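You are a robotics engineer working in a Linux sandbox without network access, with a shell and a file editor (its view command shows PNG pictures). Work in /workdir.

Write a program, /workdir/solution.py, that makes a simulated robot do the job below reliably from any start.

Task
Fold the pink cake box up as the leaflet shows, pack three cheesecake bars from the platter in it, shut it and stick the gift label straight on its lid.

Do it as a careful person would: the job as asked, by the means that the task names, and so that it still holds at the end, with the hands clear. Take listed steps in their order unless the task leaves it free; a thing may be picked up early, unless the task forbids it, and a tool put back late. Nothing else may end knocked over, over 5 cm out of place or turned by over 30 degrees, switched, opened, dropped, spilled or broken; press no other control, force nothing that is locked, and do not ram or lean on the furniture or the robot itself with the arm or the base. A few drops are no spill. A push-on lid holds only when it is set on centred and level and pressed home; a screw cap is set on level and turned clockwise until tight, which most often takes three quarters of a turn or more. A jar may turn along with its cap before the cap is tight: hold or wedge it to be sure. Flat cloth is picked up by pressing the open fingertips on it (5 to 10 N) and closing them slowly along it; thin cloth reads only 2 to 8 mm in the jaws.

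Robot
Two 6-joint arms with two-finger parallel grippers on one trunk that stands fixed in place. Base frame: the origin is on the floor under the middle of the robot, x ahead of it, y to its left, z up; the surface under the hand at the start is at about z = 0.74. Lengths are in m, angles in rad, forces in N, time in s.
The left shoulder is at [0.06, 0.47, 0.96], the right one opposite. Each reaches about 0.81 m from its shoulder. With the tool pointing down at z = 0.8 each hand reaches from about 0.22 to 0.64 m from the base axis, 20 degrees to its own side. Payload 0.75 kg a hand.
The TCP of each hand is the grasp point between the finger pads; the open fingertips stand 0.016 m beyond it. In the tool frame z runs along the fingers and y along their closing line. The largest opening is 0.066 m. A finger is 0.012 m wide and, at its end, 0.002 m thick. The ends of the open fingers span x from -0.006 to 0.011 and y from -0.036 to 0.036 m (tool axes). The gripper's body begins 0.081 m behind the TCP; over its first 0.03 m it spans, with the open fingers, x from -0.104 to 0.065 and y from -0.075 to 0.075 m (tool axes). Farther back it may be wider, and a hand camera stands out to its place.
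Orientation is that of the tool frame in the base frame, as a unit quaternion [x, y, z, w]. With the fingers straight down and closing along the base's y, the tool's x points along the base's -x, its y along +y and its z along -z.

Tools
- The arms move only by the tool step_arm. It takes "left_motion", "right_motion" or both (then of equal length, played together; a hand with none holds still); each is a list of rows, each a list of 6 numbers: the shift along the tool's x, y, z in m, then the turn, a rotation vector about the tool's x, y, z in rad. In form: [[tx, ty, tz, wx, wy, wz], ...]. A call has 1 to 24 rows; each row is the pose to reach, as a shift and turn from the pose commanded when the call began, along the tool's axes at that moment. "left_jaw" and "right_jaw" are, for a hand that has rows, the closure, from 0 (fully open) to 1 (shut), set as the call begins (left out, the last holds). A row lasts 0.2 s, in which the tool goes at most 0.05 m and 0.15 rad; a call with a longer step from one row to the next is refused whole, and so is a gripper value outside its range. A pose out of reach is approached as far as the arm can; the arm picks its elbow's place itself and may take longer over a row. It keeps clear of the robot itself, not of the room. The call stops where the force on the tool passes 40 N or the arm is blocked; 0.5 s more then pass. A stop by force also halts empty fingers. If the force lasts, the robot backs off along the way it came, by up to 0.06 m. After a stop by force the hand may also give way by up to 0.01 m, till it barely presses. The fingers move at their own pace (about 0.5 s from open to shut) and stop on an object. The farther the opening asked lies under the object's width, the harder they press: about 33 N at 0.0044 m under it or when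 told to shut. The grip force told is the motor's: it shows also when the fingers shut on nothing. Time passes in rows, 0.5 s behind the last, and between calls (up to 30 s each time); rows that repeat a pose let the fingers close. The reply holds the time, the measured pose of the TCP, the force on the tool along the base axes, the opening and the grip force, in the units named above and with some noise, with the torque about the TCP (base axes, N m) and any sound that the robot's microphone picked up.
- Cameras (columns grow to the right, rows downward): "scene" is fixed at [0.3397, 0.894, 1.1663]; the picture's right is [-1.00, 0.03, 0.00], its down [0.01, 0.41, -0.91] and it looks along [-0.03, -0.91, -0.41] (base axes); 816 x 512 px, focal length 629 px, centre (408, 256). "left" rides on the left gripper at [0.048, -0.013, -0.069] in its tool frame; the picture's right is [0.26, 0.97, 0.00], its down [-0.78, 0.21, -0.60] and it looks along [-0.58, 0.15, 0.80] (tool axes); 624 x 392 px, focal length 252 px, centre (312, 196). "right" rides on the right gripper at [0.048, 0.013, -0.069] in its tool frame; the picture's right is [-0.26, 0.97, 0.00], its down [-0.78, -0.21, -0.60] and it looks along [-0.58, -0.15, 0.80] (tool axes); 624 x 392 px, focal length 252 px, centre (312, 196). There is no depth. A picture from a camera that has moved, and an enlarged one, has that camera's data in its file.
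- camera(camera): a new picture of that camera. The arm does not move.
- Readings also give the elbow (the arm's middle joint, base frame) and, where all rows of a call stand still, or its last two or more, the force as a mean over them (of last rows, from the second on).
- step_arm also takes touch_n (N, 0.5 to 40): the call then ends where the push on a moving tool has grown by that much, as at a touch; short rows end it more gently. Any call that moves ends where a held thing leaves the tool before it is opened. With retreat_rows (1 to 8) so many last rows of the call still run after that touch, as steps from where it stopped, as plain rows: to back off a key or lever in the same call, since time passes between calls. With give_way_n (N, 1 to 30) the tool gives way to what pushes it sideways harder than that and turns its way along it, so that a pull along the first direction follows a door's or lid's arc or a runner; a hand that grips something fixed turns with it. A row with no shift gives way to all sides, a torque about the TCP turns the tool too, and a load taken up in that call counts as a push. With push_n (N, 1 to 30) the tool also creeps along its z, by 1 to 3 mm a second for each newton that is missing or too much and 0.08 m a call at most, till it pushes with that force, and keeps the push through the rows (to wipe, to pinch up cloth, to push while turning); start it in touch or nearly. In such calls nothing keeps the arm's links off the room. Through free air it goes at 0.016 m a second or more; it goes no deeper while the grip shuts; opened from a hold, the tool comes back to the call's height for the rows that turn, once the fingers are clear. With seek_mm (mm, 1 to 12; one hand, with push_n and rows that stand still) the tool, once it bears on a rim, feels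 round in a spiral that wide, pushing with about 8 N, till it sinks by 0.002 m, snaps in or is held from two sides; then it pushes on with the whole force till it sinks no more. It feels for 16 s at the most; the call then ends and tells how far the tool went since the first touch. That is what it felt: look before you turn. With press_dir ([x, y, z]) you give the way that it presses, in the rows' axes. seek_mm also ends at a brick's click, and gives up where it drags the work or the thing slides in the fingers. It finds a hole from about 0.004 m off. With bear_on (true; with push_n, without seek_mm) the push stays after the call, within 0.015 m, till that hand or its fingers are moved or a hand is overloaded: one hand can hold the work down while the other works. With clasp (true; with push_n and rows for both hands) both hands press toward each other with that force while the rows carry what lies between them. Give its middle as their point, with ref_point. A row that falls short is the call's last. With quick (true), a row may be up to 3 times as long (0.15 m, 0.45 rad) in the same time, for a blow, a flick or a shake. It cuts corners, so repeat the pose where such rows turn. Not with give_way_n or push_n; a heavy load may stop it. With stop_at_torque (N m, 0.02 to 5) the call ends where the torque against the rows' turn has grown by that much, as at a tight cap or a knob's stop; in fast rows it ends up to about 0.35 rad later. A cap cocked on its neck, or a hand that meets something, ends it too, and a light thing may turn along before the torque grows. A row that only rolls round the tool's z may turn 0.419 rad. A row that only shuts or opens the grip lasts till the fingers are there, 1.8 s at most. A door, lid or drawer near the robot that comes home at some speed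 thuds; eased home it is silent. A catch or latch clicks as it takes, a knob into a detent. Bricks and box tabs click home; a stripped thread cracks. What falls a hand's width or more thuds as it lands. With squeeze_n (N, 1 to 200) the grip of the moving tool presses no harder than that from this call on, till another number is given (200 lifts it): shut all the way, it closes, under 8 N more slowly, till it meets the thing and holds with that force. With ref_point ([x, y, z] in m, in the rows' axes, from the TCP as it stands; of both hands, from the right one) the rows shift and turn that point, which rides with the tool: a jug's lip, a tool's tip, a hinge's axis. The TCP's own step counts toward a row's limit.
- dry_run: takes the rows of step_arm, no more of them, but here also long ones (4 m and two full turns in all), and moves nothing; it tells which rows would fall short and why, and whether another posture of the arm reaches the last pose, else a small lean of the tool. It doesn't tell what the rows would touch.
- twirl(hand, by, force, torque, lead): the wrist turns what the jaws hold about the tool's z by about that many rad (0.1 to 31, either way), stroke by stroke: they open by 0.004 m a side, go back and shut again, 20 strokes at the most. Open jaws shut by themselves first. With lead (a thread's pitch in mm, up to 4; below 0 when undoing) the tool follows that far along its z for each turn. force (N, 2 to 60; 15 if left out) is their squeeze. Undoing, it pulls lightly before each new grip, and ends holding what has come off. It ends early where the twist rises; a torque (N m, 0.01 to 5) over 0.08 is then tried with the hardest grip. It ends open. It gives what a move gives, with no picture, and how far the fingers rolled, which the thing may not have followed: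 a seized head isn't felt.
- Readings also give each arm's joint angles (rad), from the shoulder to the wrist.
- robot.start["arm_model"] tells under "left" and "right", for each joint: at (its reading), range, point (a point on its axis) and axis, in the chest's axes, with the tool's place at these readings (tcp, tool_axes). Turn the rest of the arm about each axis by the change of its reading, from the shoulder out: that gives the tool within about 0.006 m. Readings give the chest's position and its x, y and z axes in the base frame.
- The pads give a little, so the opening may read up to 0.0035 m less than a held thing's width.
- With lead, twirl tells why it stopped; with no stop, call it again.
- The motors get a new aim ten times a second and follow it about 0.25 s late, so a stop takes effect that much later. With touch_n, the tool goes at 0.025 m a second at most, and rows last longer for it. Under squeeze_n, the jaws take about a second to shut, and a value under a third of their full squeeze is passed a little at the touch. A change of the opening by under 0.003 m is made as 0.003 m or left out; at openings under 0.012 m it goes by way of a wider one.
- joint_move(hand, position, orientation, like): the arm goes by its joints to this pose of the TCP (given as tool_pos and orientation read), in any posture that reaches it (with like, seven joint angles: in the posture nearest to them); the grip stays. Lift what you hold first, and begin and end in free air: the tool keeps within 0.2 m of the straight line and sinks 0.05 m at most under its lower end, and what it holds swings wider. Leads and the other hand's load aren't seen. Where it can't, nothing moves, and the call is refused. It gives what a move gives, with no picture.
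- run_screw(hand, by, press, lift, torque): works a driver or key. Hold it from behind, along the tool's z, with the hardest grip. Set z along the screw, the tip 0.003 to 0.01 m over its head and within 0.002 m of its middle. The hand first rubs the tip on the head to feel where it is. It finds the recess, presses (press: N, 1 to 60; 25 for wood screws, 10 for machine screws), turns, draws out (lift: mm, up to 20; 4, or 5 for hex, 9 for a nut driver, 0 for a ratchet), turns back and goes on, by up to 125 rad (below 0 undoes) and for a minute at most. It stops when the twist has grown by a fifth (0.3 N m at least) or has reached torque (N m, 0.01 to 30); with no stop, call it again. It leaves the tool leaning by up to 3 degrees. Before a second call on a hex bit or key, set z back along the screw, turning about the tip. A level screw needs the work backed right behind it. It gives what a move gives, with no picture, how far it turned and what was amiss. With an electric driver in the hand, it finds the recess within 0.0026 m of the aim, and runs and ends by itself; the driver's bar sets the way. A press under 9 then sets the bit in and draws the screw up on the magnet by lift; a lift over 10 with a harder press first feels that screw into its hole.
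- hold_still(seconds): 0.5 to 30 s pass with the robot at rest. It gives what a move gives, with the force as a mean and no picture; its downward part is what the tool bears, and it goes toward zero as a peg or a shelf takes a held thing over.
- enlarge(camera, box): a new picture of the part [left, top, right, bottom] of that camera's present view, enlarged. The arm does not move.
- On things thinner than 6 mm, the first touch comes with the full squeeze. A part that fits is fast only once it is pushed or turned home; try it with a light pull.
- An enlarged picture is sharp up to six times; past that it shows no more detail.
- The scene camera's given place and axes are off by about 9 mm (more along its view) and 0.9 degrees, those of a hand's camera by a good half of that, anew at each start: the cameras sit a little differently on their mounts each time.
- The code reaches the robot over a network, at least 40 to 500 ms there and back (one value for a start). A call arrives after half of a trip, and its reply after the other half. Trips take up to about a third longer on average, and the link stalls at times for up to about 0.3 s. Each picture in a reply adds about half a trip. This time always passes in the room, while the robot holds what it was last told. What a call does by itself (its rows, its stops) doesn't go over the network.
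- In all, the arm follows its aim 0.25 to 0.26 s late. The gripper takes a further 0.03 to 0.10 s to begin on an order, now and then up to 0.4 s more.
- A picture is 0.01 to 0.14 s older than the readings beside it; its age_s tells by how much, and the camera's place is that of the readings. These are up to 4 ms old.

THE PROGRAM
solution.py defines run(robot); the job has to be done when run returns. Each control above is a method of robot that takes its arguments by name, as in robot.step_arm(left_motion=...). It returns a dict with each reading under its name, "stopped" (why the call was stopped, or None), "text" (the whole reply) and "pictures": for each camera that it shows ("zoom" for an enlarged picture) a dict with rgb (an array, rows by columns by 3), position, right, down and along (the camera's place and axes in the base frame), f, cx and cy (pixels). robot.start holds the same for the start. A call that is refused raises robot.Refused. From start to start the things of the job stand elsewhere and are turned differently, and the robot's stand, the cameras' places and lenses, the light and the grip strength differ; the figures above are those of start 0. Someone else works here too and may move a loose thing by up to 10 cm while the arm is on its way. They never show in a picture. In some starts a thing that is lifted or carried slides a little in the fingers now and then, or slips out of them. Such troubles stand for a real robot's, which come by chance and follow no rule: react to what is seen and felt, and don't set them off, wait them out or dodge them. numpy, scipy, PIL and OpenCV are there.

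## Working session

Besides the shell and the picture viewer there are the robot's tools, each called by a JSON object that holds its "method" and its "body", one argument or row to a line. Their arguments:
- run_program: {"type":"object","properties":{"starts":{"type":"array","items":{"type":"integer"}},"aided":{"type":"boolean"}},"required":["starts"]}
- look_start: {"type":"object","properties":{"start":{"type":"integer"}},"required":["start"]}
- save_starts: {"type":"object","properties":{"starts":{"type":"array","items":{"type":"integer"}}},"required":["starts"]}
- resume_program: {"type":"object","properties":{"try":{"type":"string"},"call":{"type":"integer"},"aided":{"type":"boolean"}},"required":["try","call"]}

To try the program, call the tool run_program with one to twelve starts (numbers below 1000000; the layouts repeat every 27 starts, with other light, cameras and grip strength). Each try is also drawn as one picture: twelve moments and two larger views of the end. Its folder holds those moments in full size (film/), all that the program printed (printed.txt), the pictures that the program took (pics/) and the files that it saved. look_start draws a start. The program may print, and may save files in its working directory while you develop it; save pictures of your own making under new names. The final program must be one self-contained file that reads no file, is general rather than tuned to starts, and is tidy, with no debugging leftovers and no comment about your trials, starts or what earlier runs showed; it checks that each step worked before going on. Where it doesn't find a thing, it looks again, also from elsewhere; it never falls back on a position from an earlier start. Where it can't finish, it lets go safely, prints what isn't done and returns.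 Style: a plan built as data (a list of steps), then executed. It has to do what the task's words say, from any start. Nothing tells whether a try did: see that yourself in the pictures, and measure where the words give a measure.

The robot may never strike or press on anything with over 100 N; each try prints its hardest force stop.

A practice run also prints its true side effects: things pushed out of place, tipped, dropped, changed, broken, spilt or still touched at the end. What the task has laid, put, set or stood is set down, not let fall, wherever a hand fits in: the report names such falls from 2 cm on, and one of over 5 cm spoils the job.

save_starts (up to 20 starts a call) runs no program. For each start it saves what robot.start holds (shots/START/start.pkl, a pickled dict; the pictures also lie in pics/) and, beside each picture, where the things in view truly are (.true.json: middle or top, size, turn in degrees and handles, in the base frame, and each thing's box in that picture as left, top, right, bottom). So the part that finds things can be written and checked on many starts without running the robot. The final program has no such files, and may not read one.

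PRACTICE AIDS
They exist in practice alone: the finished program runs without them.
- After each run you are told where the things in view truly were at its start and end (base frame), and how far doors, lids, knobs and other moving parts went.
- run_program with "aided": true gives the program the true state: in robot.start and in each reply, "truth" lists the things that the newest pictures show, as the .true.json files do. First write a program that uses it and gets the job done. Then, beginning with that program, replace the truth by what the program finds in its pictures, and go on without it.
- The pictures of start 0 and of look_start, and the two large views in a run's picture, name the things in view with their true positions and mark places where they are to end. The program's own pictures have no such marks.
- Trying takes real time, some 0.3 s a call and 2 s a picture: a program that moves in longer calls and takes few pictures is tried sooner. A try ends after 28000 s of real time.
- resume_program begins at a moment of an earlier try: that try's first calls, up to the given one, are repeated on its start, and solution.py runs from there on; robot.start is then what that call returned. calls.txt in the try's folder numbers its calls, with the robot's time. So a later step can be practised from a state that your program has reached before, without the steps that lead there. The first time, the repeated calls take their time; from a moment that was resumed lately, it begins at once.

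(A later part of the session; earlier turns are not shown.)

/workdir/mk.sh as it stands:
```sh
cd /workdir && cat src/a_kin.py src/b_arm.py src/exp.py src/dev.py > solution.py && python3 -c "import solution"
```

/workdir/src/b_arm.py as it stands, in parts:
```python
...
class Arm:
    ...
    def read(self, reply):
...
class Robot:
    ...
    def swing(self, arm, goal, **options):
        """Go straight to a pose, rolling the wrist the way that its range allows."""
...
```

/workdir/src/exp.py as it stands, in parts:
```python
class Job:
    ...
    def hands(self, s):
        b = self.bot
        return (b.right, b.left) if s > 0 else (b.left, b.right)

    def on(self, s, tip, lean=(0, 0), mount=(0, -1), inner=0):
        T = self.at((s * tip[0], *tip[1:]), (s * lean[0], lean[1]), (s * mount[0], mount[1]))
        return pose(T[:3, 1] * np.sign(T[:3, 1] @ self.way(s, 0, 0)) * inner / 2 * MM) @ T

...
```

```bash
cd /workdir; cat src/b_arm.py; cat src/dev.py
```

```text
TIP = np.array([0.004, 0.0, 0.016])                  # middle of the fingertips, tool frame
STIFFNESS = np.array([80, 250, 220, 70, 103, 12.0])  # of the joints, N m / rad
DEAD_BAND = np.radians([0.3, 0.62, 0.4, 0.12, 0.1, 0.3])
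SAG = np.radians([0, 1.8, 1.5, 0, 0, 0])             # per metre of lever


class Trouble(Exception):
    """A step did not go as it should."""


class Arm:
    """One arm. `offset` corrects its joint readings, `push` is a force that it is to exert."""

    def __init__(self, name, start):
        self.name = name
        chest = pose(start['chest position'], np.array(start['chest axes']).T)
        self.chain = Chain(start['arm_model'][name], chest)
        self.offset, self.bias, self.heading = np.zeros(6), np.zeros(6), np.zeros(6)
        self.read(start)
        self.rest()

    def read(self, reply):
        get = lambda key: np.array(reply[f'{self.name}_{key}'])
        self.raw = pose(get('tool_pos'), Rotation.from_quat(get('orientation')).as_matrix())
        self.q = get('joint angles')[JOINTS]
        J, lever = self.levers(self.q)
        torques = J.T @ np.r_[get('ft_force'), get('ft_torque')]
        trust = 1 / (STIFFNESS * DEAD_BAND + 0.1)
        self.force = np.linalg.lstsq(lever.T * trust[:, None], torques * trust, rcond=None)[0]
        self.width = float(get('gripper_width'))

    def levers(self, q):
        """Jacobians of the tool and of the fingertips."""
        T, J = self.chain.forward(q)
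        return J, J[:3] + np.cross(J[3:].T, T[:3, :3] @ TIP).T

    def rest(self):
        """Take the place where the arm stands as its command."""
        self.command, self.goal, self.q_goal = self.raw, self.pose, self.q
        self.push = self.pushed = np.zeros(3)

    @property
    def pose(self):
        return self.chain.fk(self.q + self.offset) @ inv(self.chain.fk(self.q)) @ self.raw

    @property
    def tip(self):
        return apply(self.pose, TIP)

    def lead(self, path):
        """Commands that lead the soft joints along a path of true poses."""
        q, heading, commands = self.q_goal, self.heading, []
        for T, push in zip(path, np.linspace(self.pushed, self.push, len(path) + 1)[1:]):
            true, miss = self.chain.ik(T, q + self.offset)
            if miss > 0.004:
                raise Trouble(f'the {self.name} arm cannot reach {T[:3, 3].round(3)}')
            heading = np.clip(heading + (true - self.offset - q) / np.radians(0.15), -1, 1)
            q = true - self.offset
            J, lever = self.levers(q)
            ahead = heading * DEAD_BAND + SAG * J[2] + lever.T @ push / STIFFNESS
            commands.append(self.chain.fk(q + ahead + self.bias))
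        return commands, q, heading


def subdivide(paths, step, angle):
    """Cut paths of equal length into common short rows; their first poses are left out."""
    rows = {arm: [] for arm in paths}
    for legs in zip(*(zip(path, path[1:]) for path in paths.values())):
        size = max(max(norm(B[:3, 3] - A[:3, 3]) / step, norm(turn_of(A[:3, :3].T @ B[:3, :3])) / angle)
                   for A, B in legs)
        count = max(1, int(np.ceil(size - 1e-6)))
        for arm, (A, B) in zip(paths, legs):
            rows[arm] += [blend(A, B, (i + 1) / count) for i in range(count)]
    return rows


class Robot:
    """Both arms, moved in true poses."""

    def __init__(self, api):
        self.api = api
        self.left, self.right = Arm('left', api.start), Arm('right', api.start)
        self.arms = (self.left, self.right)
        self.heard = ''

    def note(self, reply):
        for arm in self.arms:
            arm.read(reply)
        self.heard += ' '.join(line for line in reply['text'].split('\n') if 'sound' in line)
        return reply

    def sync(self, arm, q=None):
        """Make the robot's commanded pose known, where the arm stands or at these joint angles."""
        T, q = (arm.raw, arm.q) if q is None else (arm.chain.fk(q), q)
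        self.note(self.api.joint_move(hand=arm.name, position=T[:3, 3].tolist(), like=np.insert(q, 2, 0).tolist(),
                                      orientation=Rotation.from_matrix(T[:3, :3]).as_quat().tolist()))
        arm.rest()
        arm.command = T

    def wait(self, seconds):
        self.note(self.api.hold_still(seconds=seconds))

    def move(self, paths, jaws=None, step=0.03, learn=False, **options):
        """Play paths of equal length together, in rows of at most `step` metres."""
        paths = subdivide({arm: [arm.goal, *path] for arm, path in paths.items()}, step, 0.13)
        plans = {arm: arm.lead(path) for arm, path in paths.items()}
        rows = subdivide({arm: [arm.command, *plans[arm][0]] for arm in paths}, 0.048, 0.145)
        while any(rows.values()):
            call = dict(options)
            for arm in rows:
                steps = [inv(arm.command) @ T for T in rows[arm][:24]]
                call[arm.name + '_motion'] = [np.r_[T[:3, 3], turn_of(T[:3, :3])].tolist() for T in steps]
                if jaws and arm in jaws:
                    call[arm.name + '_jaw'] = float(np.clip(1 - jaws[arm] / 66, 0, 1))
            reply = self.note(self.api.step_arm(**call))
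            if reply['stopped'] or 'out of reach' in reply['text']:
                for arm in self.arms if reply['stopped'] else rows:
                    arm.rest()
                raise Trouble(f'a move fell short: {reply["stopped"] or "out of reach"}')
            for arm in rows:
                arm.command, rows[arm] = rows[arm][:24][-1], rows[arm][24:]
        for arm, (_, q, heading) in plans.items():
            arm.goal, arm.q_goal, arm.heading, arm.pushed = paths[arm][-1], q, heading, arm.push
            if learn:
                arm.bias += 0.7 * np.clip(q - arm.q, -0.02, 0.02)

    def go(self, arm, *path, jaw=None, push=None, **options):
        """Move one arm; `jaw` is the opening in mm, `push` the force to build up on the way."""
        if push is not None:
            arm.push = push * np.ones(3)
        self.move({arm: list(path)}, None if jaw is None else {arm: jaw}, **options)

    def settle(self, arm, *path, **options):
        """Move through free air and take up what the arm falls short by."""
        self.go(arm, *path, learn=True, **options)
        for _ in range(2):
            if norm(arm.tip - apply(arm.goal, TIP)) > 1.5 * MM:
                self.go(arm, arm.goal, learn=True)

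    def swing(self, arm, goal, **options):
        """Go straight to a pose, rolling the wrist the way that its range allows."""
        q, miss = arm.chain.posture(goal)
        if miss > 0.004:
            raise Trouble(f'the {arm.name} arm cannot reach {goal[:3, 3].round(3)}')
        here, path = arm.q_goal + arm.offset, []
        for t in np.linspace(0, 1, 3 + int(np.abs(q - here).max() / 0.5))[1:]:
            T = arm.chain.fk(here + t * (q - here))
            straight = pose((1 - t) * arm.goal[:3, 3] + t * goal[:3, 3], T[:3, :3])
            path.append(straight if arm.chain.ik(straight, here + t * (q - here))[1] < 0.001 else T)
        self.go(arm, *path, **options)

# ---------------- dev harness
import pickle, os, glob, re
np.set_printoptions(suppress=True, legacy='1.25', linewidth=200)
TR = {}; THINGS = {}; N = [0]
def soak(r):
    t = r.get('truth')
    if t is None: return
    t = t['things'] if isinstance(t, dict) else t
    THINGS['bars'] = [x for x in t if x['name'] == 'cheesecake bar'] or THINGS.get('bars')
    for x in t:
        THINGS[x['name']] = x
    TR.clear()
    for x in t:
        if 'now' in x: TR[x['name'][14:]] = x['now']
class Proxy:
    def __init__(s, r): s._r = r; s.start = r.start; s.Refused = r.Refused; soak(r.start)
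    def __getattr__(s, k):
        f = getattr(s._r, k)
        def g(**kw):
            N[0] += 1; r = f(**kw); soak(r); s.__dict__['last'] = r
            if 'time_s' in r: s.__dict__['time'] = r['time_s']
            m = [l for l in r.get('text', '').split('\n') if l.strip() and not re.match('(left_|right_|chest |time_s|truth|picture|Picture|scene|left:|right:|left joints allow|right joints allow)', l)]
            if m and k not in ('camera', 'enlarge', 'dry_run'): print('   TEXT', N[0], k, [l[:300] for l in m[:3]])
            return r
        return g
SHORT = lambda k: ''.join(w[0] for w in k.split()).upper()
def ang(*keys):
    if keys: return [TR.get(k) for k in keys]
    return ' '.join(f'{SHORT(k)}={v:.0f}' for k, v in sorted(TR.items()) if abs(v) > 1.5)
def true_box():
    x = THINGS['pink cake box']
    return pose([x['centre'][0], x['centre'][1], 0.74], turn(UP * np.radians(x['yaw'])))
def key(r): return '/workdir/ck/%.2f_%.4f_%.4f.pkl' % (r['time_s'], r['left_tool_pos'][0], r['right_tool_pos'][0])
def checkpoint(job, i, name):
    api = job.bot.api; job.bot.wait(0.5); job.bot.api = None
    def plain(o): return {k: v for k, v in o.__dict__.items()}
    pickle.dump((i, N[0], {k: v for k, v in job.__dict__.items() if k != 'bot'}, [{k: v for k, v in a.__dict__.items() if k != 'chain'} for a in job.bot.arms], START[0], THINGS), open(key(api.last), 'wb'))
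    job.bot.api = api
    b = THINGS.get('pink cake box')
    print(f'== call {N[0]} t={api.time:.0f} next {i}:{name} | {ang()} |', b and (b['centre'], b['yaw'], b['tilt']))
START = [None]
def run(robot):
    api = Proxy(robot); first = 0
    if robot.start['time_s'] > 0.2:
        c = sorted(glob.glob('/workdir/ck/*.pkl'), key=lambda f: sum(abs(float(a) - float(b)) * w for a, b, w in zip(os.path.basename(f)[:-4].split('_'), os.path.basename(key(robot.start))[:-4].split('_'), (1, 1000, 1000))))[0]
        first, N[0], jd, ad, st, th = pickle.load(open(c, 'rb')); print('resume', c, key(robot.start))
        api.start = START[0] = st; job = Job(api); job.__dict__.update(jd); THINGS.update(th); soak(robot.start)
        for a, d in zip(job.bot.arms, ad): a.__dict__.update(d); a.pushed = a.push
    else:
        START[0] = {k: v for k, v in robot.start.items()}; job = Job(api)
    for i, (name, *args) in enumerate(PLAN):
        if i < first: continue
        if i > first: checkpoint(job, i, name)
        getattr(job, name)(*args)
    checkpoint(job, len(PLAN), 'end')
```

```bash
cd /workdir; cat src/exp.py; cat chk.py
```

```text
class Job:
    def __init__(self, api):
        self.bot = Robot(api)

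    def setup(self):
        b = self.bot
        b.right.offset = np.radians([1.01, -0.12, 0.15, -2.37, -0.8, 0.4]); b.left.offset = np.radians([0.44, -0.2, 0.55, -0.21, -1.87, -1.38])
        b.sync(b.left); b.sync(b.right)
        self.locate()

    def locate(self):
        self.box = true_box()

    def way(self, *v):
        return self.box[:3, :3] @ np.array(v, float)

    def at(self, tip, lean=(0, 0), mount=(0, -1), local=TIP):
        R = axes(-self.way(*np.tan(np.radians(lean)), 1), -self.way(*mount, 0))
        return pose(apply(self.box, np.array(tip, float) * MM) - R @ local, R)

    def where(self, arm, local=TIP):
        return apply(inv(self.box), apply(arm.pose, local)) / MM

    def hold(self, arm, x, y, lean, mount=(0, -1), force=18, high=90):
        b = self.bot
        b.swing(arm, self.at((x, y, high), lean, mount), jaw=0)
        b.settle(arm, self.at((x, y, 15), lean, mount))
        b.go(arm, self.at((x, y, 5), lean, mount))
        b.go(arm, arm.goal, arm.goal, push=-force * UP)
        if abs(arm.force[2] - force) > 3:
            b.go(arm, arm.goal, push=arm.push + (arm.force[2] - force) * UP)
        print('  hold', self.where(arm).round(1), arm.force)

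    def let_go(self, arm, rise=80):
        self.bot.go(arm, arm.goal, push=0)
        self.bot.go(arm, pose(UP * rise * MM) @ arm.goal)

    def shift(self, x, y, yaw):
        b = self.bot; L, R = b.arms; force = 9
        self.hold(L, -180, 0, (0, 0), (1, 0), force=force); self.hold(R, 180, 0, (0, 0), (-1, 0), force=force)
        goal = pose([x, y, 0.74], turn(UP * np.radians(yaw)))
        grips = {a: inv(self.box) @ a.goal for a in b.arms}
        n = int(max(norm(apply(goal @ g, TIP) - a.tip) for a, g in grips.items()) / 0.025) + 1
        for k in range(n):
            B = blend(self.box, goal, (k + 1) / n)
            for a, g in grips.items():
                way = apply(B @ g, TIP) - apply(a.goal, TIP)
                a.push = 0.5 * force * way / max(norm(way), 0.005) + UP * (a.push[2] + 0.5 * (a.force[2] - force))
            b.move({a: [B @ g] for a, g in grips.items()}, step=0.008)
            print('  dragged', [((a.tip - apply(a.goal, TIP)) / MM).round(1) for a in b.arms], L.force, R.force)
        for a in b.arms: a.push = np.zeros(3)
        b.move({a: [pose(UP * 0.01) @ a.goal] for a in b.arms})
        b.move({a: [pose(UP * 0.07) @ a.goal] for a in b.arms}); self.locate()

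    def rock(self, arm, hinge, out, length, mount, top=50, press=22, squeeze=12, gap=4, tilt=-2.0, then=None):
        b = self.bot; out = np.array([*out, 0.0]); hinge = np.array([*hinge, 0.0])
        R0 = self.at(hinge, (0, 0), mount)[:3, :3]
        side = np.sign(R0[:, 1] @ self.way(*out)); axis = np.cross(self.way(*out), UP)
        def A(inner, width, a):
            R = turn(axis * np.radians(a)) @ R0
            return pose(inner - R @ (TIP - np.array([0, side * (width / 2 + 1) * MM, 0])), R)
        fingers = lambda: [self.where(arm, TIP + np.array([0, s * side * arm.width / 2, 0])) - hinge for s in (-1, 1)]
        o = []
        def W():
            i, e = fingers()
            o.append(f'[{i @ out:.1f},{i[2]:.1f} {e @ out:.1f},{e[2]:.1f} w{arm.width / MM:.1f} F{arm.force @ self.way(*out):.0f},{arm.force[2]:.0f} T{np.array(b.api.last[arm.name + "_ft_torque"]) @ axis:.2f} {ang()}]')
        start = apply(self.box, (hinge + (length + gap - 67) * out + 2.8 * UP) * MM)
        b.swing(arm, A(start + 0.05 * UP, 66, tilt), jaw=66)
        b.settle(arm, A(start + 0.008 * UP, 66, tilt)); W()
        b.go(arm, A(start, 66, tilt)); b.go(arm, arm.goal, arm.goal, push=-press * UP); W()
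        b.go(arm, *[arm.goal] * 6, jaw=0, squeeze_n=squeeze); W()
        w = arm.width / MM
        pivot = apply(arm.pose, TIP - np.array([0, side * (w / 2 + 1) * MM, 0])); pivot[2] = start[2]
        for a in (10, 25, top):
            b.go(arm, *[A(pivot, w, x) for x in np.linspace(a - 9, a, 3)], push=-0.7 * press * UP); W()
        b.wait(3)
        if then: then()
        b.go(arm, A(pivot, w, top - 10), A(pivot, w, top / 2))
        b.go(arm, A(pivot + 0.003 * UP, w, top / 2), arm.goal, push=0, jaw=66)
        b.go(arm, pose(0.06 * (UP + 0.2 * self.way(*out))) @ A(pivot, w, top / 2))
        b.api.camera(camera=arm.name); print('  rock', o[2], o[-1], ang()); self.locate()

    def show(self, arm, lo=TIP):
        print('  ', self.where(arm, lo).round(1), arm.force, ang())


    def peek(self, arm, cam='scene'):
        self.bot.api.camera(camera=cam); x = THINGS['pink cake box']
        print('  ', *self.where(arm).round().astype(int), 'F', *arm.force.round().astype(int), ang(), '|', *(np.array(x['centre']) * 1000).round().astype(int), int(x['yaw']), x['tilt'])

    def ear_grip(self, a, e, tilt=0, rho=15, r=33, phi=30, back=0, up=0):
        X, Y = np.eye(3)[:2]
        T = self.box @ about(np.array([0, -56.5, 0]) * MM, X, tilt) @ about(np.array([0, 56.5, 1.4]) * MM, X, a) @ about(np.array([-90, 0, 1.4]) * MM, Y, e)
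        R = axes((cosd(phi), -sind(phi), 0), (-sind(phi), -cosd(phi), 0))
        return pose(UP * up * MM) @ T @ pose(np.array([-90 - rho, 56.5 + r, 1.4]) * MM - R @ (TIP + [0, 0, back * MM]), R)

    def seesaw(self):
        b = self.bot; L, R = b.arms
        b.go(L, pose([0, 0.1, 0.12]) @ L.goal)
        b.sync(L, L.chain.posture(self.ear_grip(0, 20, 30, back=70, up=130), True)[0]); print(L.q)
        b.go(L, self.ear_grip(0, 20, 30, back=70, up=30), jaw=66)
        b.swing(R, self.at((30, -92, 80), (20, 18), (-1, 0)), jaw=0)
        b.go(R, self.at((30, -88, 42), (20, 18), (-1, 0)))
        b.go(R, self.at((30, -97, 25), (20, 18), (-1, 0)), self.at((30, -102, 5), (20, 18), (-1, 0)), step=0.008, push=-6 * UP)
        b.settle(L, self.ear_grip(0, 20, 30, back=60, up=-5))
        b.go(L, self.ear_grip(0, 20, 30, up=-5), step=0.015); self.peek(L)
        b.go(L, *[self.ear_grip(0, 20, 30)] * 5, jaw=0, squeeze_n=200); self.peek(L); print(L.width)
        b.go(R, self.at((30, -100, 50), (20, 5), (-1, 0)), self.at((220, -90, 140), (20, 5), (-1, 0)), push=0)
        self.peek(L)

    def back_wall(self):
        b = self.bot; L, R = b.arms
        G = lambda a: self.ear_grip(a, np.clip(35 * (90 - a) / 60, -33, 33))
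        b.go(L, G(45), step=0.01); self.peek(L)
        b.go(L, *[G(x) for x in range(60, 151, 10)], push=-7 * UP, step=0.01)
        b.wait(6); self.peek(L)
        b.go(L, *[G(x) for x in (135, 120, 108)], self.ear_grip(90, -12))
        b.go(L, L.goal, push=-3 * UP); self.peek(L)
        b.go(L, *[L.goal] * 2, jaw=30, push=0)
        b.go(L, self.ear_grip(90, -12, back=70)); self.peek(L); self.locate()
        b.go(L, pose([0, 0.1, 0.15]) @ L.goal)
        b.sync(L, L.chain.posture(self.at((-220, -50, 200), (0, 0), (0, -1)))[0])

    def front2(self):
        self.rock(self.bot.right, (45, -56.5), (0, -1), 56.6, (-1, 0), 50)

    def hands(self, s):
        b = self.bot
        return (b.right, b.left) if s > 0 else (b.left, b.right)

    def on(self, s, tip, lean=(0, 0), mount=(0, -1), inner=0):
        T = self.at((s * tip[0], *tip[1:]), (s * lean[0], lean[1]), (s * mount[0], mount[1]))
        return pose(T[:3, 1] * np.sign(T[:3, 1] @ self.way(s, 0, 0)) * inner / 2 * MM) @ T

    def side_rock(self, s, top=45):
        self.rock(self.hands(s)[0], (s * 163.2, -10), (s, 0), 61, (0, -1), top)

    def front_push(self):
        b = self.bot; L, R = b.arms
        self.hold(R, 178, 10, (0, 0), (1, 0), force=28)
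        arc = lambda a, r, ly: self.at((35, -56.5 - r * cosd(a), 1 + r * sind(a)), (-15, ly), (0, -1))
        b.swing(L, self.at((35, -125, 90), (-15, 5), (0, -1)), jaw=0)
        b.go(L, self.at((35, -124, 16), (-15, 5), (0, -1))); self.peek(L)
        for p in ([arc(25, 58, 5), arc(40, 52, 0)], [arc(55, 50, -5), arc(70, 50, -10), arc(85, 52, -12)], [arc(100, 52, -12), arc(115, 52, -12)], [arc(130, 52, -12), arc(140, 52, -12)], [arc(146, 52, -12)]):
            b.go(L, *p, step=0.008); self.peek(L)
        b.wait(6); self.peek(L)
        b.go(L, *[arc(a, 52, -12) for a in (130, 110, 90, 70)], arc(65, 60, -10), arc(75, 110, -10), step=0.015)
        self.peek(L); self.locate()

    def ears(self, s):
        b = self.bot; arm, other = self.hands(s)
        def front(e, z=33, rho=37):
            off = 13 * abs(cosd(e)) + 9 * abs(sind(e))
            return self.on(s, (90 + rho * cosd(e) + off * sind(e), -56.5 + rho * sind(e) - off * cosd(e), z))
        b.swing(arm, front(-25, 90), jaw=0); b.settle(arm, front(-25))
        b.go(arm, *[front(e) for e in range(0, 151, 15)], step=0.012); b.wait(6); self.peek(arm)
        b.go(arm, *[front(e) for e in (130, 110, 90, 65)], front(65, 100)); self.peek(arm)
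        low = lambda *tip: self.on(s, tip, (48, 0), (-1, 0))
        b.swing(arm, low(200, 20, 100)); b.go(arm, low(190, 90, 80)); b.settle(arm, low(133, 90, 30))
        b.go(arm, low(133, 55, 30), low(128, 35, 30), low(112, 17, 30), step=0.012); b.wait(4); self.peek(arm)
        b.go(arm, low(130, 35, 30), low(165, 40, 50), low(190, 0, 100)); self.peek(arm)
        def back(e, z=33, rho=39):
            off = 8 * abs(cosd(e)) + 9 * abs(sind(e))
            return self.on(s, (90 + rho * cosd(e) + off * sind(e), 56.5 - rho * sind(e) + off * cosd(e), z), (0, -27))
        b.swing(arm, self.on(s, (175, 0, 100), (0, -27))); b.go(arm, self.on(s, (175, 35, 45), (0, -27))); b.settle(arm, self.on(s, (150, 38, 33), (0, -27)))
        b.go(arm, *[back(e) for e in range(45, 151, 15)], step=0.012); b.wait(6); self.peek(arm)
        b.go(arm, *[back(e) for e in (130, 110, 90, 70)], self.on(s, (150, 20, 60), (0, -20)), self.on(s, (200, -10, 100))); self.peek(arm)
        self.locate()

    def roll(self, s):
        b = self.bot; arm, other = self.hands(s)
        if s < 0:
            self.let_go(other, 90); self.hold(other, 65, -12, (8, 0), (0, -1), force=20)
        P = lambda x, z, w=0: self.on(s, (x, -10, z), inner=w)
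        b.swing(arm, P(236, 60), jaw=0); b.settle(arm, P(236, 6))
        for p, w in (([(226, 8), (214, 24), (204, 44)], 0), ([(174, 78), (150, 92)], 0), ([(112, 101)], 22), ([(95, 101)], 44), ([(72, 97), (55, 84), (46, 71)], 64), ([(47, 48)], 58), ([(58, 31)], 42), ([(70, 24)], 27)):
            b.go(arm, *[P(*x, w) for x in p], jaw=w, step=0.01); self.peek(arm)
        b.go(arm, *[P(90, 22)] * 5, jaw=0, squeeze_n=200); self.peek(arm); print(arm.width)
        b.go(arm, *[arm.goal] * 3, jaw=30); self.peek(arm)

PLAN = [('setup',), ('shift', 0.36, 0, -90)] * 3 + [('front2',), ('side_rock', -1), ('seesaw',), ('back_wall',), ('front_push',), ('ears', -1), ('roll', -1)]
"""dry check of the plan's reach with a perfect robot"""
import pickle,numpy as np,sys,solution as S
from scipy.spatial.transform import Rotation
st=pickle.load(open('shots/5/start.pkl','rb'))
class Fake:
    start=st
    def __init__(s): s.r=dict(st); s.r['text']=''; s.last=s.r
    def camera(s,**k): return {}
    def enlarge(s,**k): return {}
Fake.last={"left_ft_torque":[0,0,0],"right_ft_torque":[0,0,0]}
api=Fake(); api.last=Fake.last; job=S.Job(api); bot=job.bot
def line():
    f=sys._getframe(2)
    while f.f_code.co_name in ('go','swing','settle','move'): f=f.f_back
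    return open('solution.py').read().split('\n')[f.f_lineno-1].strip()[:70]
def move(paths,jaws=None,step=0.03,learn=False,**o):
    paths=S.subdivide({a:[a.goal,*p] for a,p in paths.items()},0.03,0.13)
    for a,p in paths.items():
        q=a.q_goal; lo=9
        for T in p:
            q,e=a.chain.ik(T,q); lo=min(lo,abs(q[4]))
            tip=S.apply(T,S.TIP)
            if e>0.002: print('   UNREACH',a.name,line(),tip.round(3),round(e,3),q.round(2)); q=a.chain.posture(p[-1])[0]; break
        if lo<0.3: print('   SINGULAR',a.name,line(),lo)
        a.q=a.q_goal=q; a.raw=a.goal=a.command=p[-1]; a.force=-a.push
def sync(a,q=None):
    if q is not None: a.q=a.q_goal=q; a.raw=a.goal=a.command=a.chain.fk(q)
bot.move=move; bot.sync=sync; bot.wait=lambda s:None
box=[S.pose([0.286,0.003,0.74],S.turn(S.UP*np.radians(-90)))]; S.true_box=lambda:box[0]
S.THINGS["pink cake box"]=dict(centre=[0,0,0],yaw=0,tilt=0)
S.print=lambda *a,**k:None
for name,*args in S.PLAN:
    print(name,args)
    if name=='setup': job.locate(); continue
    if name=='shift': box[0]=S.pose([args[0],args[1],0.74],S.turn(S.UP*np.radians(args[2])))
    try: getattr(job,name)(*args)
    except S.Trouble as e: print('   TROUBLE',e); job.locate()
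```

{"method": "resume_program", "body": {
  "try": "runs/028_start5",
  "call": 87,
  "aided": true
}}

```text
start 5: the program crashed; ended at 182 s after 24 calls; force stops 0; side effects: cakebox left inner is still touched; picture: runs/035_start5/film.png
truly, at the start (base frame, m): pink cake box middle [0.286, 0.003, 0.741], turned -90.0 degrees; cheesecake bar middle [0.465, 0.371, 0.758], turned 20.0 degrees; pink cake box inside top [0.29, 0.003, 0.743], turned -90.0 degrees; cheesecake bar middle [0.493, 0.299, 0.758], turned 25.0 degrees; cheesecake bar middle [0.436, 0.444, 0.758], turned 24.0 degrees; gift label middle [0.562, -0.331, 0.815], turned -124.0 degrees; platter middle [0.465, 0.371, 0.743], turned 22.0 degrees; pink cake box right outer wall middle [0.287, -0.122, 0.741], turned to -0.0 degrees (shut 90.0, open 0.0); pink cake box right wall top middle [0.287, -0.157, 0.741], turned to 0.0 degrees (shut 90.0, open 0.0); pink cake box right front ear middle [0.2, -0.112, 0.741], turned to -0.0 degrees (shut 90.0, open 0.0); pink cake box front wall middle [0.199, 0.003, 0.741], turned to -0.0 degrees (shut 90.0, open 0.0); pink cake box right back ear middle [0.373, -0.111, 0.741], turned to 0.0 degrees (shut 90.0, open 0.0); pink cake box back wall middle [0.374, 0.004, 0.741], turned to -0.0 degrees (shut 90.0, open 0.0); pink cake box right inner wall middle [0.287, -0.191, 0.741], turned to 0.0 degrees (shut 90.0, open 0.0); pink cake box right lid wing middle [0.462, -0.101, 0.741], turned to 0.0 degrees (shut 90.0, open 0.0); pink cake box left outer wall middle [0.286, 0.128, 0.741], turned to -0.0 degrees (shut 90.0, open 0.0)
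truly, at the end (base frame, m): pink cake box middle [0.36, -0.001, 0.742], turned -89.0 degrees; cheesecake bar middle [0.465, 0.371, 0.758], turned 20.0 degrees; pink cake box inside top [0.364, -0.001, 0.743], turned -89.0 degrees; cheesecake bar middle [0.493, 0.299, 0.758], turned 25.0 degrees; cheesecake bar middle [0.436, 0.444, 0.758], turned 24.0 degrees; gift label middle [0.562, -0.331, 0.815], turned -124.0 degrees; pink cake box left inner wall middle [0.356, 0.19, 0.755], turned to 26.3 degrees (shut 90.0, open 0.0); pink cake box left wall top middle [0.357, 0.159, 0.741], turned to 0.1 degrees (shut 90.0, open 0.0); pink cake box left outer wall middle [0.357, 0.124, 0.741], turned to -0.1 degrees (shut 90.0, open 0.0); pink cake box front wall middle [0.282, -0.002, 0.764], turned to 46.3 degrees (shut 90.0, open 0.0); pink cake box left front ear middle [0.28, 0.112, 0.763], turned to 0.0 degrees (shut 90.0, open 0.0); pink cake box right front ear middle [0.285, -0.117, 0.763], turned to 0.0 degrees (shut 90.0, open 0.0); pink cake box left back ear middle [0.444, 0.116, 0.742], turned to 0.3 degrees (shut 90.0, open 0.0); pink cake box right outer wall middle [0.363, -0.126, 0.742], turned to 0.3 degrees (shut 90.0, open 0.0); pink cake box right wall top middle [0.363, -0.161, 0.742], turned to -0.2 degrees (shut 90.0, open 0.0); pink cake box right inner wall middle [0.364, -0.195, 0.742], turned to 0.1 degrees (shut 90.0, open 0.0)
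truly, parts that move: pink cake box right outer wall turns from 90 (shut) to 0 (open) degrees: -0 at the start, -0 to 0.4 on the way, 0.3 at the end; pink cake box right wall top turns from 90 (shut) to 0 (open) degrees: 0 at the start, -0.2 to 0 on the way, -0.2 at the end; pink cake box right front ear turns from 90 (shut) to 0 (open) degrees: -0 at the start, -0 to 0.1 on the way, 0 at the end; pink cake box front wall turns from 90 (shut) to 0 (open) degrees: -0 at the start, -0 to 84.9 on the way, 46.3 at the end; pink cake box right back ear turns from 90 (shut) to 0 (open) degrees: 0 at the start, 0 to 0 on the way, 0 at the end; pink cake box back wall turns from 90 (shut) to 0 (open) degrees: -0 at the start, -0 to -0 on the way, -0 at the end; pink cake box right inner wall turns from 90 (shut) to 0 (open) degrees: 0 at the start, 0 to 0.2 on the way, 0.1 at the end; pink cake box right lid wing turns from 90 (shut) to 0 (open) degrees: 0 at the start, 0 to 0 on the way, 0 at the end
resume /workdir/ck/136.90_0.3669_0.2735.pkl /workdir/ck/136.90_0.3671_0.2736.pkl
  rock [-4.5,3.5 53.4,0.7 w58.0 F-1,26 T-0.61 FW=27] [0.3,5.2 31.0,41.1 w47.3 F1,14 T-0.27 FW=84] FW=46
== call 101 t=163 next 7:side_rock | FW=46 | ([0.36, 0.0, 0.742], -89.0, 0)
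   TEXT 111 step_arm ['left hand out of reach, approached as far as the arm can: row 1 (row 1: the arm would meet the other arm; short by 0.004 m and 0.087 rad)']
Traceback (most recent call last):
  File "solution.py", line 507, in run
    getattr(job, name)(*args)
    ~~~~~~~~~~~~~~~~~~^^^^^^^
  File "solution.py", line 407, in side_rock
    self.rock(self.hands(s)[0], (s * 163.2, -10), (s, 0), 61, (0, -1), top)
    ~~~~~~~~~^^^^^^^^^^^^^^^^^^^^^^^^^^^^^^^^^^^^^^^^^^^^^^^^^^^^^^^^^^^^^^
  File "solution.py", line 346, in rock
    b.go(arm, *[A(pivot, w, x) for x in np.linspace(a - 9, a, 3)], push=-0.7 * press * UP); W()
    ~~~~^^^^^^^^^^^^^^^^^^^^^^^^^^^^^^^^^^^^^^^^^^^^^^^^^^^^^^^^^^^^^^^^^^^^^^^^^^^^^^^^^^
  File "solution.py", line 250, in go
    self.move({arm: list(path)}, None if jaw is None else {arm: jaw}, **options)
    ~~~~~~~~~^^^^^^^^^^^^^^^^^^^^^^^^^^^^^^^^^^^^^^^^^^^^^^^^^^^^^^^^^^^^^^^^^^^
  File "solution.py", line 238, in move
    raise Trouble(f'a move fell short: {reply["stopped"] or "out of reach"}')
<run_path>.Trouble: a move fell short: out of reach
```

```bash
cd /workdir; python3 - <<'E'
import re
s=open('src/exp.py').read()
s=s.replace("""    def side_rock(self, s, top=45):
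""","""    def park(self, s):
        self.bot.swing(self.hands(s)[0], self.on(s, (250, -10, 160)))

    def side_rock(self, s, top=45):
        self.park(-s)
""")
open('src/exp.py','w').write(s)
E
sh mk.sh; python3 chk.py
```

```text
setup []
shift [0.36, 0, -90]
setup []
shift [0.36, 0, -90]
setup []
shift [0.36, 0, -90]
front2 []
side_rock [-1]
seesaw []
back_wall []
front_push []
ears [-1]
roll [-1]
```

{"method": "resume_program", "body": {
  "try": "runs/035_start5",
  "call": 101,
  "aided": true
}}

```text
start 5: the program ran to its end; ended at 382 s after 132 calls; force stops 0; side effects: cakebox is still touched; picture: runs/036_start5/film.png
truly, at the start (base frame, m): pink cake box middle [0.286, 0.003, 0.741], turned -90.0 degrees; cheesecake bar middle [0.465, 0.371, 0.758], turned 20.0 degrees; pink cake box inside top [0.29, 0.003, 0.743], turned -90.0 degrees; cheesecake bar middle [0.493, 0.299, 0.758], turned 25.0 degrees; cheesecake bar middle [0.436, 0.444, 0.758], turned 24.0 degrees; gift label middle [0.562, -0.331, 0.815], turned -124.0 degrees; platter middle [0.465, 0.371, 0.743], turned 22.0 degrees; pink cake box right outer wall middle [0.287, -0.122, 0.741], turned to -0.0 degrees (shut 90.0, open 0.0); pink cake box right wall top middle [0.287, -0.157, 0.741], turned to 0.0 degrees (shut 90.0, open 0.0); pink cake box right front ear middle [0.2, -0.112, 0.741], turned to -0.0 degrees (shut 90.0, open 0.0); pink cake box front wall middle [0.199, 0.003, 0.741], turned to -0.0 degrees (shut 90.0, open 0.0); pink cake box right back ear middle [0.373, -0.111, 0.741], turned to 0.0 degrees (shut 90.0, open 0.0); pink cake box back wall middle [0.374, 0.004, 0.741], turned to -0.0 degrees (shut 90.0, open 0.0); pink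 cake box right inner wall middle [0.287, -0.191, 0.741], turned to 0.0 degrees (shut 90.0, open 0.0); pink cake box right lid wing middle [0.462, -0.101, 0.741], turned to 0.0 degrees (shut 90.0, open 0.0); pink cake box left outer wall middle [0.286, 0.128, 0.741], turned to -0.0 degrees (shut 90.0, open 0.0)
truly, at the end (base frame, m): pink cake box middle [0.363, 0.011, 0.741], turned -99.0 degrees; cheesecake bar middle [0.465, 0.371, 0.758], turned 20.0 degrees; pink cake box inside top [0.367, 0.01, 0.743], turned -99.0 degrees; cheesecake bar middle [0.493, 0.299, 0.758], turned 25.0 degrees; cheesecake bar middle [0.436, 0.444, 0.758], turned 24.0 degrees; gift label middle [0.562, -0.331, 0.815], turned -124.0 degrees; pink cake box right outer wall middle [0.345, -0.113, 0.742], turned to 0.1 degrees (shut 90.0, open 0.0); pink cake box left front ear middle [0.322, 0.133, 0.771], turned to 1.1 degrees (shut 90.0, open 0.0); pink cake box left outer wall middle [0.382, 0.134, 0.742], turned to 0.1 degrees (shut 90.0, open 0.0); pink cake box right front ear middle [0.287, -0.094, 0.771], turned to -0.8 degrees (shut 90.0, open 0.0); pink cake box left back ear middle [0.436, 0.116, 0.772], turned to 9.8 degrees (shut 90.0, open 0.0); pink cake box left wall top middle [0.387, 0.169, 0.742], turned to -1.3 degrees (shut 90.0, open 0.0); pink cake box front wall middle [0.304, 0.02, 0.772], turned to 83.3 degrees (shut 90.0, open 0.0); pink cake box right wall top middle [0.34, -0.148, 0.742], turned to -0.7 degrees (shut 90.0, open 0.0); pink cake box right back ear middle [0.41, -0.112, 0.771], turned to -9.3 degrees (shut 90.0, open 0.0); pink cake box back wall middle [0.423, 0.002, 0.773], turned to 83.6 degrees (shut 90.0, open 0.0)
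truly, parts that move: pink cake box right outer wall turns from 90 (shut) to 0 (open) degrees: -0 at the start, -2.2 to 0.7 on the way, 0.1 at the end; pink cake box right wall top turns from 90 (shut) to 0 (open) degrees: 0 at the start, -1.1 to 1.3 on the way, -0.7 at the end; pink cake box right front ear turns from 90 (shut) to 0 (open) degrees: -0 at the start, -11 to 0.1 on the way, -0.8 at the end; pink cake box front wall turns from 90 (shut) to 0 (open) degrees: -0 at the start, -0 to 141.7 on the way, 83.3 at the end; pink cake box right back ear turns from 90 (shut) to 0 (open) degrees: 0 at the start, -9.4 to 0.1 on the way, -9.3 at the end; pink cake box back wall turns from 90 (shut) to 0 (open) degrees: -0 at the start, -0.4 to 146.2 on the way, 83.6 at the end; pink cake box right inner wall turns from 90 (shut) to 0 (open) degrees: 0 at the start, 0 to 1.9 on the way, 0.7 at the end; pink cake box right lid wing turns from 90 (shut) to 0 (open) degrees: 0 at the start, 0 to 0.1 on the way, 0.1 at the end
 | 353 -2 769 -89 29
0.0019
   -106 70 82 F 0 0 0 LBE=19 LIW=22 | 353 -2 770 -89 29
== call 134 t=221 next 9:back_wall | LBE=19 LIW=22 | ([0.353, -0.002, 0.77], -89.0, 29)
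   -105 79 38 F 0 0 3 BW=42 LBE=24 LIW=22 | 365 -4 744 -88 2
   -104 37 30 F 2 -3 3 BW=146 FW=36 LBE=-30 LIW=22 | 361 0 742 -92 0
   -106 64 38 F -1 -1 3 BW=91 LIW=22 LOW=3 | 352 4 749 -98 4
   -167 78 71 F 3 -1 -1 LIW=22 | 352 4 741 -98 0
== call 148 t=249 next 10:front_push | LIW=22 RBE=-9 | ([0.352, 0.004, 0.741], -98.0, 0)
  hold [178.6   9.2   3.2] [ 0.33398352 -0.92557241 28.17466295]
   39 -120 20 F 0 0 0 BW=84 FW=37 RBE=-9 | 352 4 742 -98 0
   37 -96 37 F 0 -2 -1 BW=84 FW=61 RBE=-9 | 352 4 742 -98 0
   37 -66 52 F -2 0 -3 BW=84 FW=85 RBE=-9 RIW=2 ROW=-2 | 353 4 746 -98 1
   40 -38 54 F -4 3 1 BW=84 FW=115 RBE=-9 | 353 4 742 -98 0
   41 -21 42 F -5 3 3 BW=84 FW=136 RBE=-9 | 353 4 742 -98 0
   41 -18 39 F -7 8 8 BW=84 FW=140 LFE=-5 RBE=-9 RFE=-5 | 353 4 741 -98 0
   40 -17 38 F -6 5 5 BW=84 FW=142 LFE=-11 RBE=-9 RFE=-11 | 353 4 742 -98 0
   34 -81 110 F 0 0 -2 BW=84 FW=83 RBE=-9 | 353 4 742 -98 0
== call 171 t=284 next 11:ears | BW=84 FW=83 RBE=-9 | ([0.353, 0.004, 0.742], -98.0, 0)
   -55 -29 36 F -3 3 1 BW=84 FW=123 RBE=-9 | 362 3 742 -101 0
   -110 -29 100 F 1 0 -1 FW=83 LIW=21 RBE=-9 | 362 3 742 -101 0
   -113 12 28 F 1 0 -2 FW=83 LBE=10 LIW=21 RBE=-9 | 362 3 742 -101 0
   -190 -3 99 F 1 -1 -1 LIW=21 RBE=-9 | 362 3 742 -101 0
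   -64 29 33 F -2 2 1 BW=84 FW=83 LBE=10 RBE=-9 | 362 3 742 -101 0
   -202 -8 98 F -1 1 -1 LIW=21 RBE=-9 | 362 3 742 -101 0
== call 201 t=342 next 12:roll | LIW=21 RBE=-9 | ([0.362, 0.003, 0.742], -101.0, 0)
  hold [ 67.  -10.7   3.7] [ 0.97368385 -2.158924   21.65369452]
   -207 -7 45 F 1 2 -1 FW=83 LBE=10 LIW=46 LOW=2 LWT=11 RBE=-9 | 364 10 741 -99 0
   -147 -10 94 F -1 3 1 FW=83 LBE=10 LIW=24 RBE=-9 | 364 10 741 -99 0
   -121 -11 103 F -1 1 0 BW=84 FW=83 LBE=10 RBE=-9 | 364 10 741 -99 0
   -115 -11 103 F -2 2 1 BW=84 FW=83 LBE=10 RBE=-9 | 363 10 741 -99 0
   -76 -10 73 F -1 3 1 BW=84 FW=83 LBE=10 RBE=-9 | 363 10 741 -99 0
   -74 -11 50 F -1 0 1 BW=84 FW=83 LBE=10 RBE=-9 | 363 11 741 -99 0
   -76 -12 32 F 0 0 1 BW=84 FW=83 LBE=10 RBE=-9 | 363 11 741 -99 0
   -81 -11 25 F 0 -1 1 BW=84 FW=83 LBE=10 RBE=-9 | 363 11 741 -99 0
   -88 -12 21 F 2 -2 -1 BW=84 FW=83 LBE=10 RBE=-9 | 363 11 741 -99 0
0.0
   -88 -12 21 F 1 -3 -2 BW=84 FW=83 LBE=10 RBE=-9 | 363 11 741 -99 0
== call 233 t=382 next 13:end | BW=84 FW=83 LBE=10 RBE=-9 | ([0.363, 0.011, 0.741], -99.0, 0)
```

View /workdir/runs/036_start5/film.png

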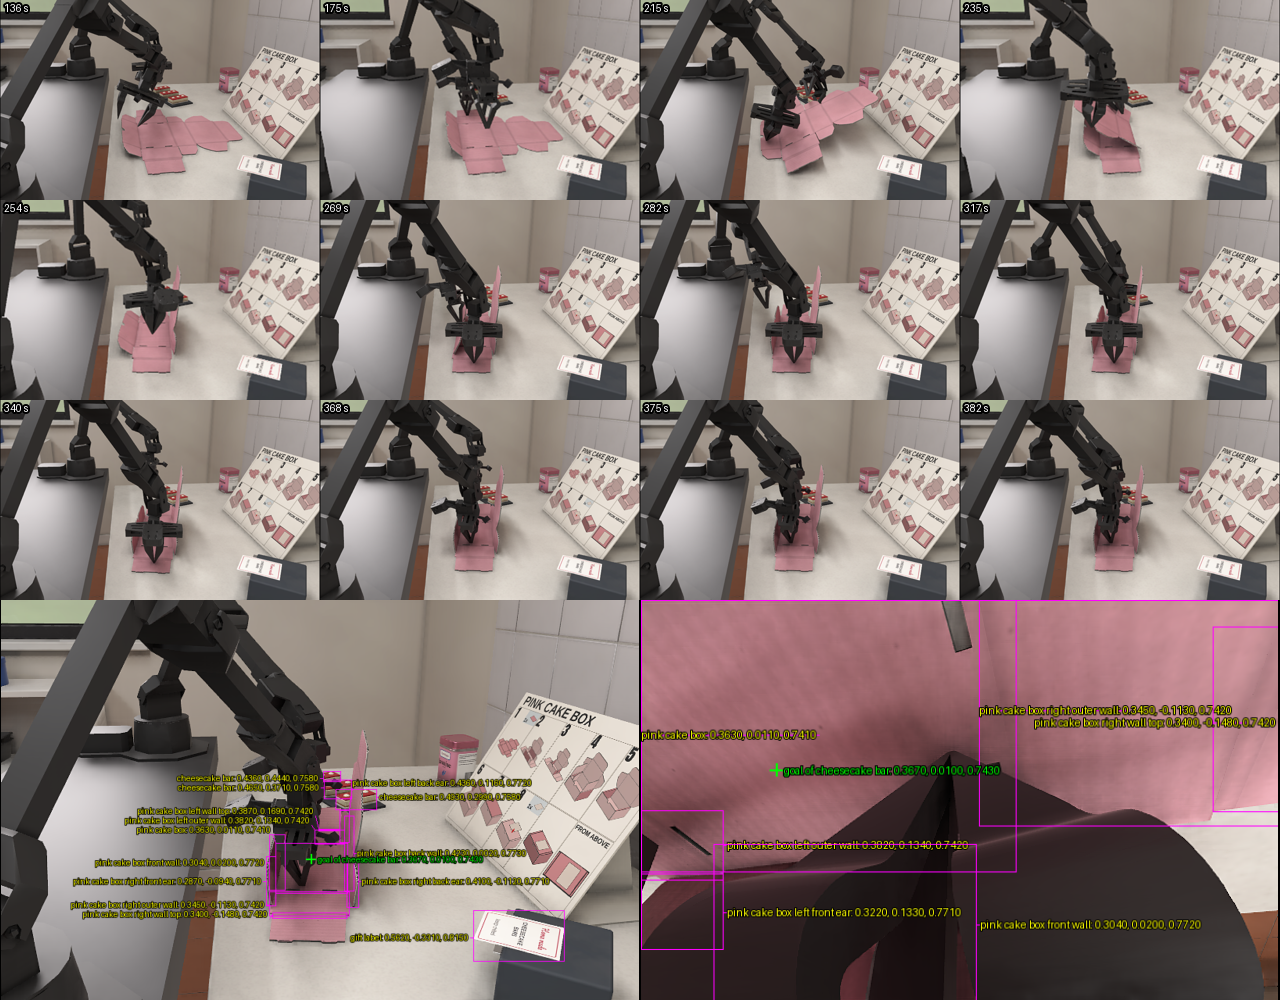

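```bash
cd /workdir; ls runs/036_start5/pics | head -80; cat mont.py; head -30 runs/036_start5/printed.txt
```

```text
151_left.json
151_left.png
165_scene.json
165_scene.png
167_scene.json
167_scene.png
169_scene.json
169_scene.png
172_scene.json
172_scene.png
176_scene.json
176_scene.png
179_scene.json
179_scene.png
182_scene.json
182_scene.png
194_scene.json
194_scene.png
196_scene.json
196_scene.png
198_scene.json
198_scene.png
200_scene.json
200_scene.png
202_scene.json
202_scene.png
204_scene.json
204_scene.png
206_scene.json
206_scene.png
208_scene.json
208_scene.png
217_scene.json
217_scene.png
219_scene.json
219_scene.png
227_scene.json
227_scene.png
229_scene.json
229_scene.png
238_scene.json
238_scene.png
240_scene.json
240_scene.png
255_scene.json
255_scene.png
257_scene.json
257_scene.png
259_scene.json
259_scene.png
261_scene.json
261_scene.png
263_scene.json
263_scene.png
265_scene.json
265_scene.png
267_scene.json
267_scene.png
269_scene.json
269_scene.png
271_scene.json
271_scene.png
273_scene.json
273_scene.png
import sys,glob
from PIL import Image,ImageDraw
# usage: mont.py cols width files...
cols=int(sys.argv[1]); w=int(sys.argv[2]); fs=sys.argv[3:]
ims=[Image.open(f).convert('RGB') for f in fs]
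h=max(int(im.height*w/im.width) for im in ims)
rows=(len(ims)+cols-1)//cols
W=Image.new('RGB',(w*cols,h*rows))
for i,(f,im) in enumerate(zip(fs,ims)):
    im=im.resize((w,int(im.height*w/im.width)),Image.LANCZOS); ImageDraw.Draw(im).text((3,3),f.split('/')[-1],fill=(255,255,0))
    W.paste(im,(w*(i%cols),h*(i//cols)))
W.save('/tmp/m.png')
resume /workdir/ck/162.60_0.3673_0.2784.pkl /workdir/ck/162.60_0.3674_0.2785.pkl
  rock [0.7,3.4 57.3,0.9 w56.7 F-3,22 T-0.77 FW=46] [-2.4,7.3 37.8,46.9 w56.4 F2,18 T-0.36 FW=46 LIW=47] FW=46 LIW=22
== call 118 t=196 next 8:seesaw | FW=46 LIW=22 | ([0.361, -0.002, 0.742], -89.0, 0)
[ 0.298  0.469  1.492 -2.082 -1.407  2.466]
   -107 71 78 F -2 2 1 FW=25 LIW=22 | 354 -2 766 -89 25
   -106 70 80 F 1 -1 1 FW=29 LBE=19 LIW=22 | 353 -2 769 -89 29
0.0019
   -106 70 82 F 0 0 0 LBE=19 LIW=22 | 353 -2 770 -89 29
== call 134 t=221 next 9:back_wall | LBE=19 LIW=22 | ([0.353, -0.002, 0.77], -89.0, 29)
   -105 79 38 F 0 0 3 BW=42 LBE=24 LIW=22 | 365 -4 744 -88 2
   -104 37 30 F 2 -3 3 BW=146 FW=36 LBE=-30 LIW=22 | 361 0 742 -92 0
   -106 64 38 F -1 -1 3 BW=91 LIW=22 LOW=3 | 352 4 749 -98 4
   -167 78 71 F 3 -1 -1 LIW=22 | 352 4 741 -98 0
== call 148 t=249 next 10:front_push | LIW=22 RBE=-9 | ([0.352, 0.004, 0.741], -98.0, 0)
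  hold [178.6   9.2   3.2] [ 0.33398352 -0.92557241 28.17466295]
   39 -120 20 F 0 0 0 BW=84 FW=37 RBE=-9 | 352 4 742 -98 0
   37 -96 37 F 0 -2 -1 BW=84 FW=61 RBE=-9 | 352 4 742 -98 0
   37 -66 52 F -2 0 -3 BW=84 FW=85 RBE=-9 RIW=2 ROW=-2 | 353 4 746 -98 1
   40 -38 54 F -4 3 1 BW=84 FW=115 RBE=-9 | 353 4 742 -98 0
   41 -21 42 F -5 3 3 BW=84 FW=136 RBE=-9 | 353 4 742 -98 0
   41 -18 39 F -7 8 8 BW=84 FW=140 LFE=-5 RBE=-9 RFE=-5 | 353 4 741 -98 0
   40 -17 38 F -6 5 5 BW=84 FW=142 LFE=-11 RBE=-9 RFE=-11 | 353 4 742 -98 0
   34 -81 110 F 0 0 -2 BW=84 FW=83 RBE=-9 | 353 4 742 -98 0
== call 171 t=284 next 11:ears | BW=84 FW=83 RBE=-9 | ([0.353, 0.004, 0.742], -98.0, 0)
   -55 -29 36 F -3 3 1 BW=84 FW=123 RBE=-9 | 362 3 742 -101 0
   -110 -29 100 F 1 0 -1 FW=83 LIW=21 RBE=-9 | 362 3 742 -101 0
   -113 12 28 F 1 0 -2 FW=83 LBE=10 LIW=21 RBE=-9 | 362 3 742 -101 0
   -190 -3 99 F 1 -1 -1 LIW=21 RBE=-9 | 362 3 742 -101 0
   -64 29 33 F -2 2 1 BW=84 FW=83 LBE=10 RBE=-9 | 362 3 742 -101 0
   -202 -8 98 F -1 1 -1 LIW=21 RBE=-9 | 362 3 742 -101 0
```

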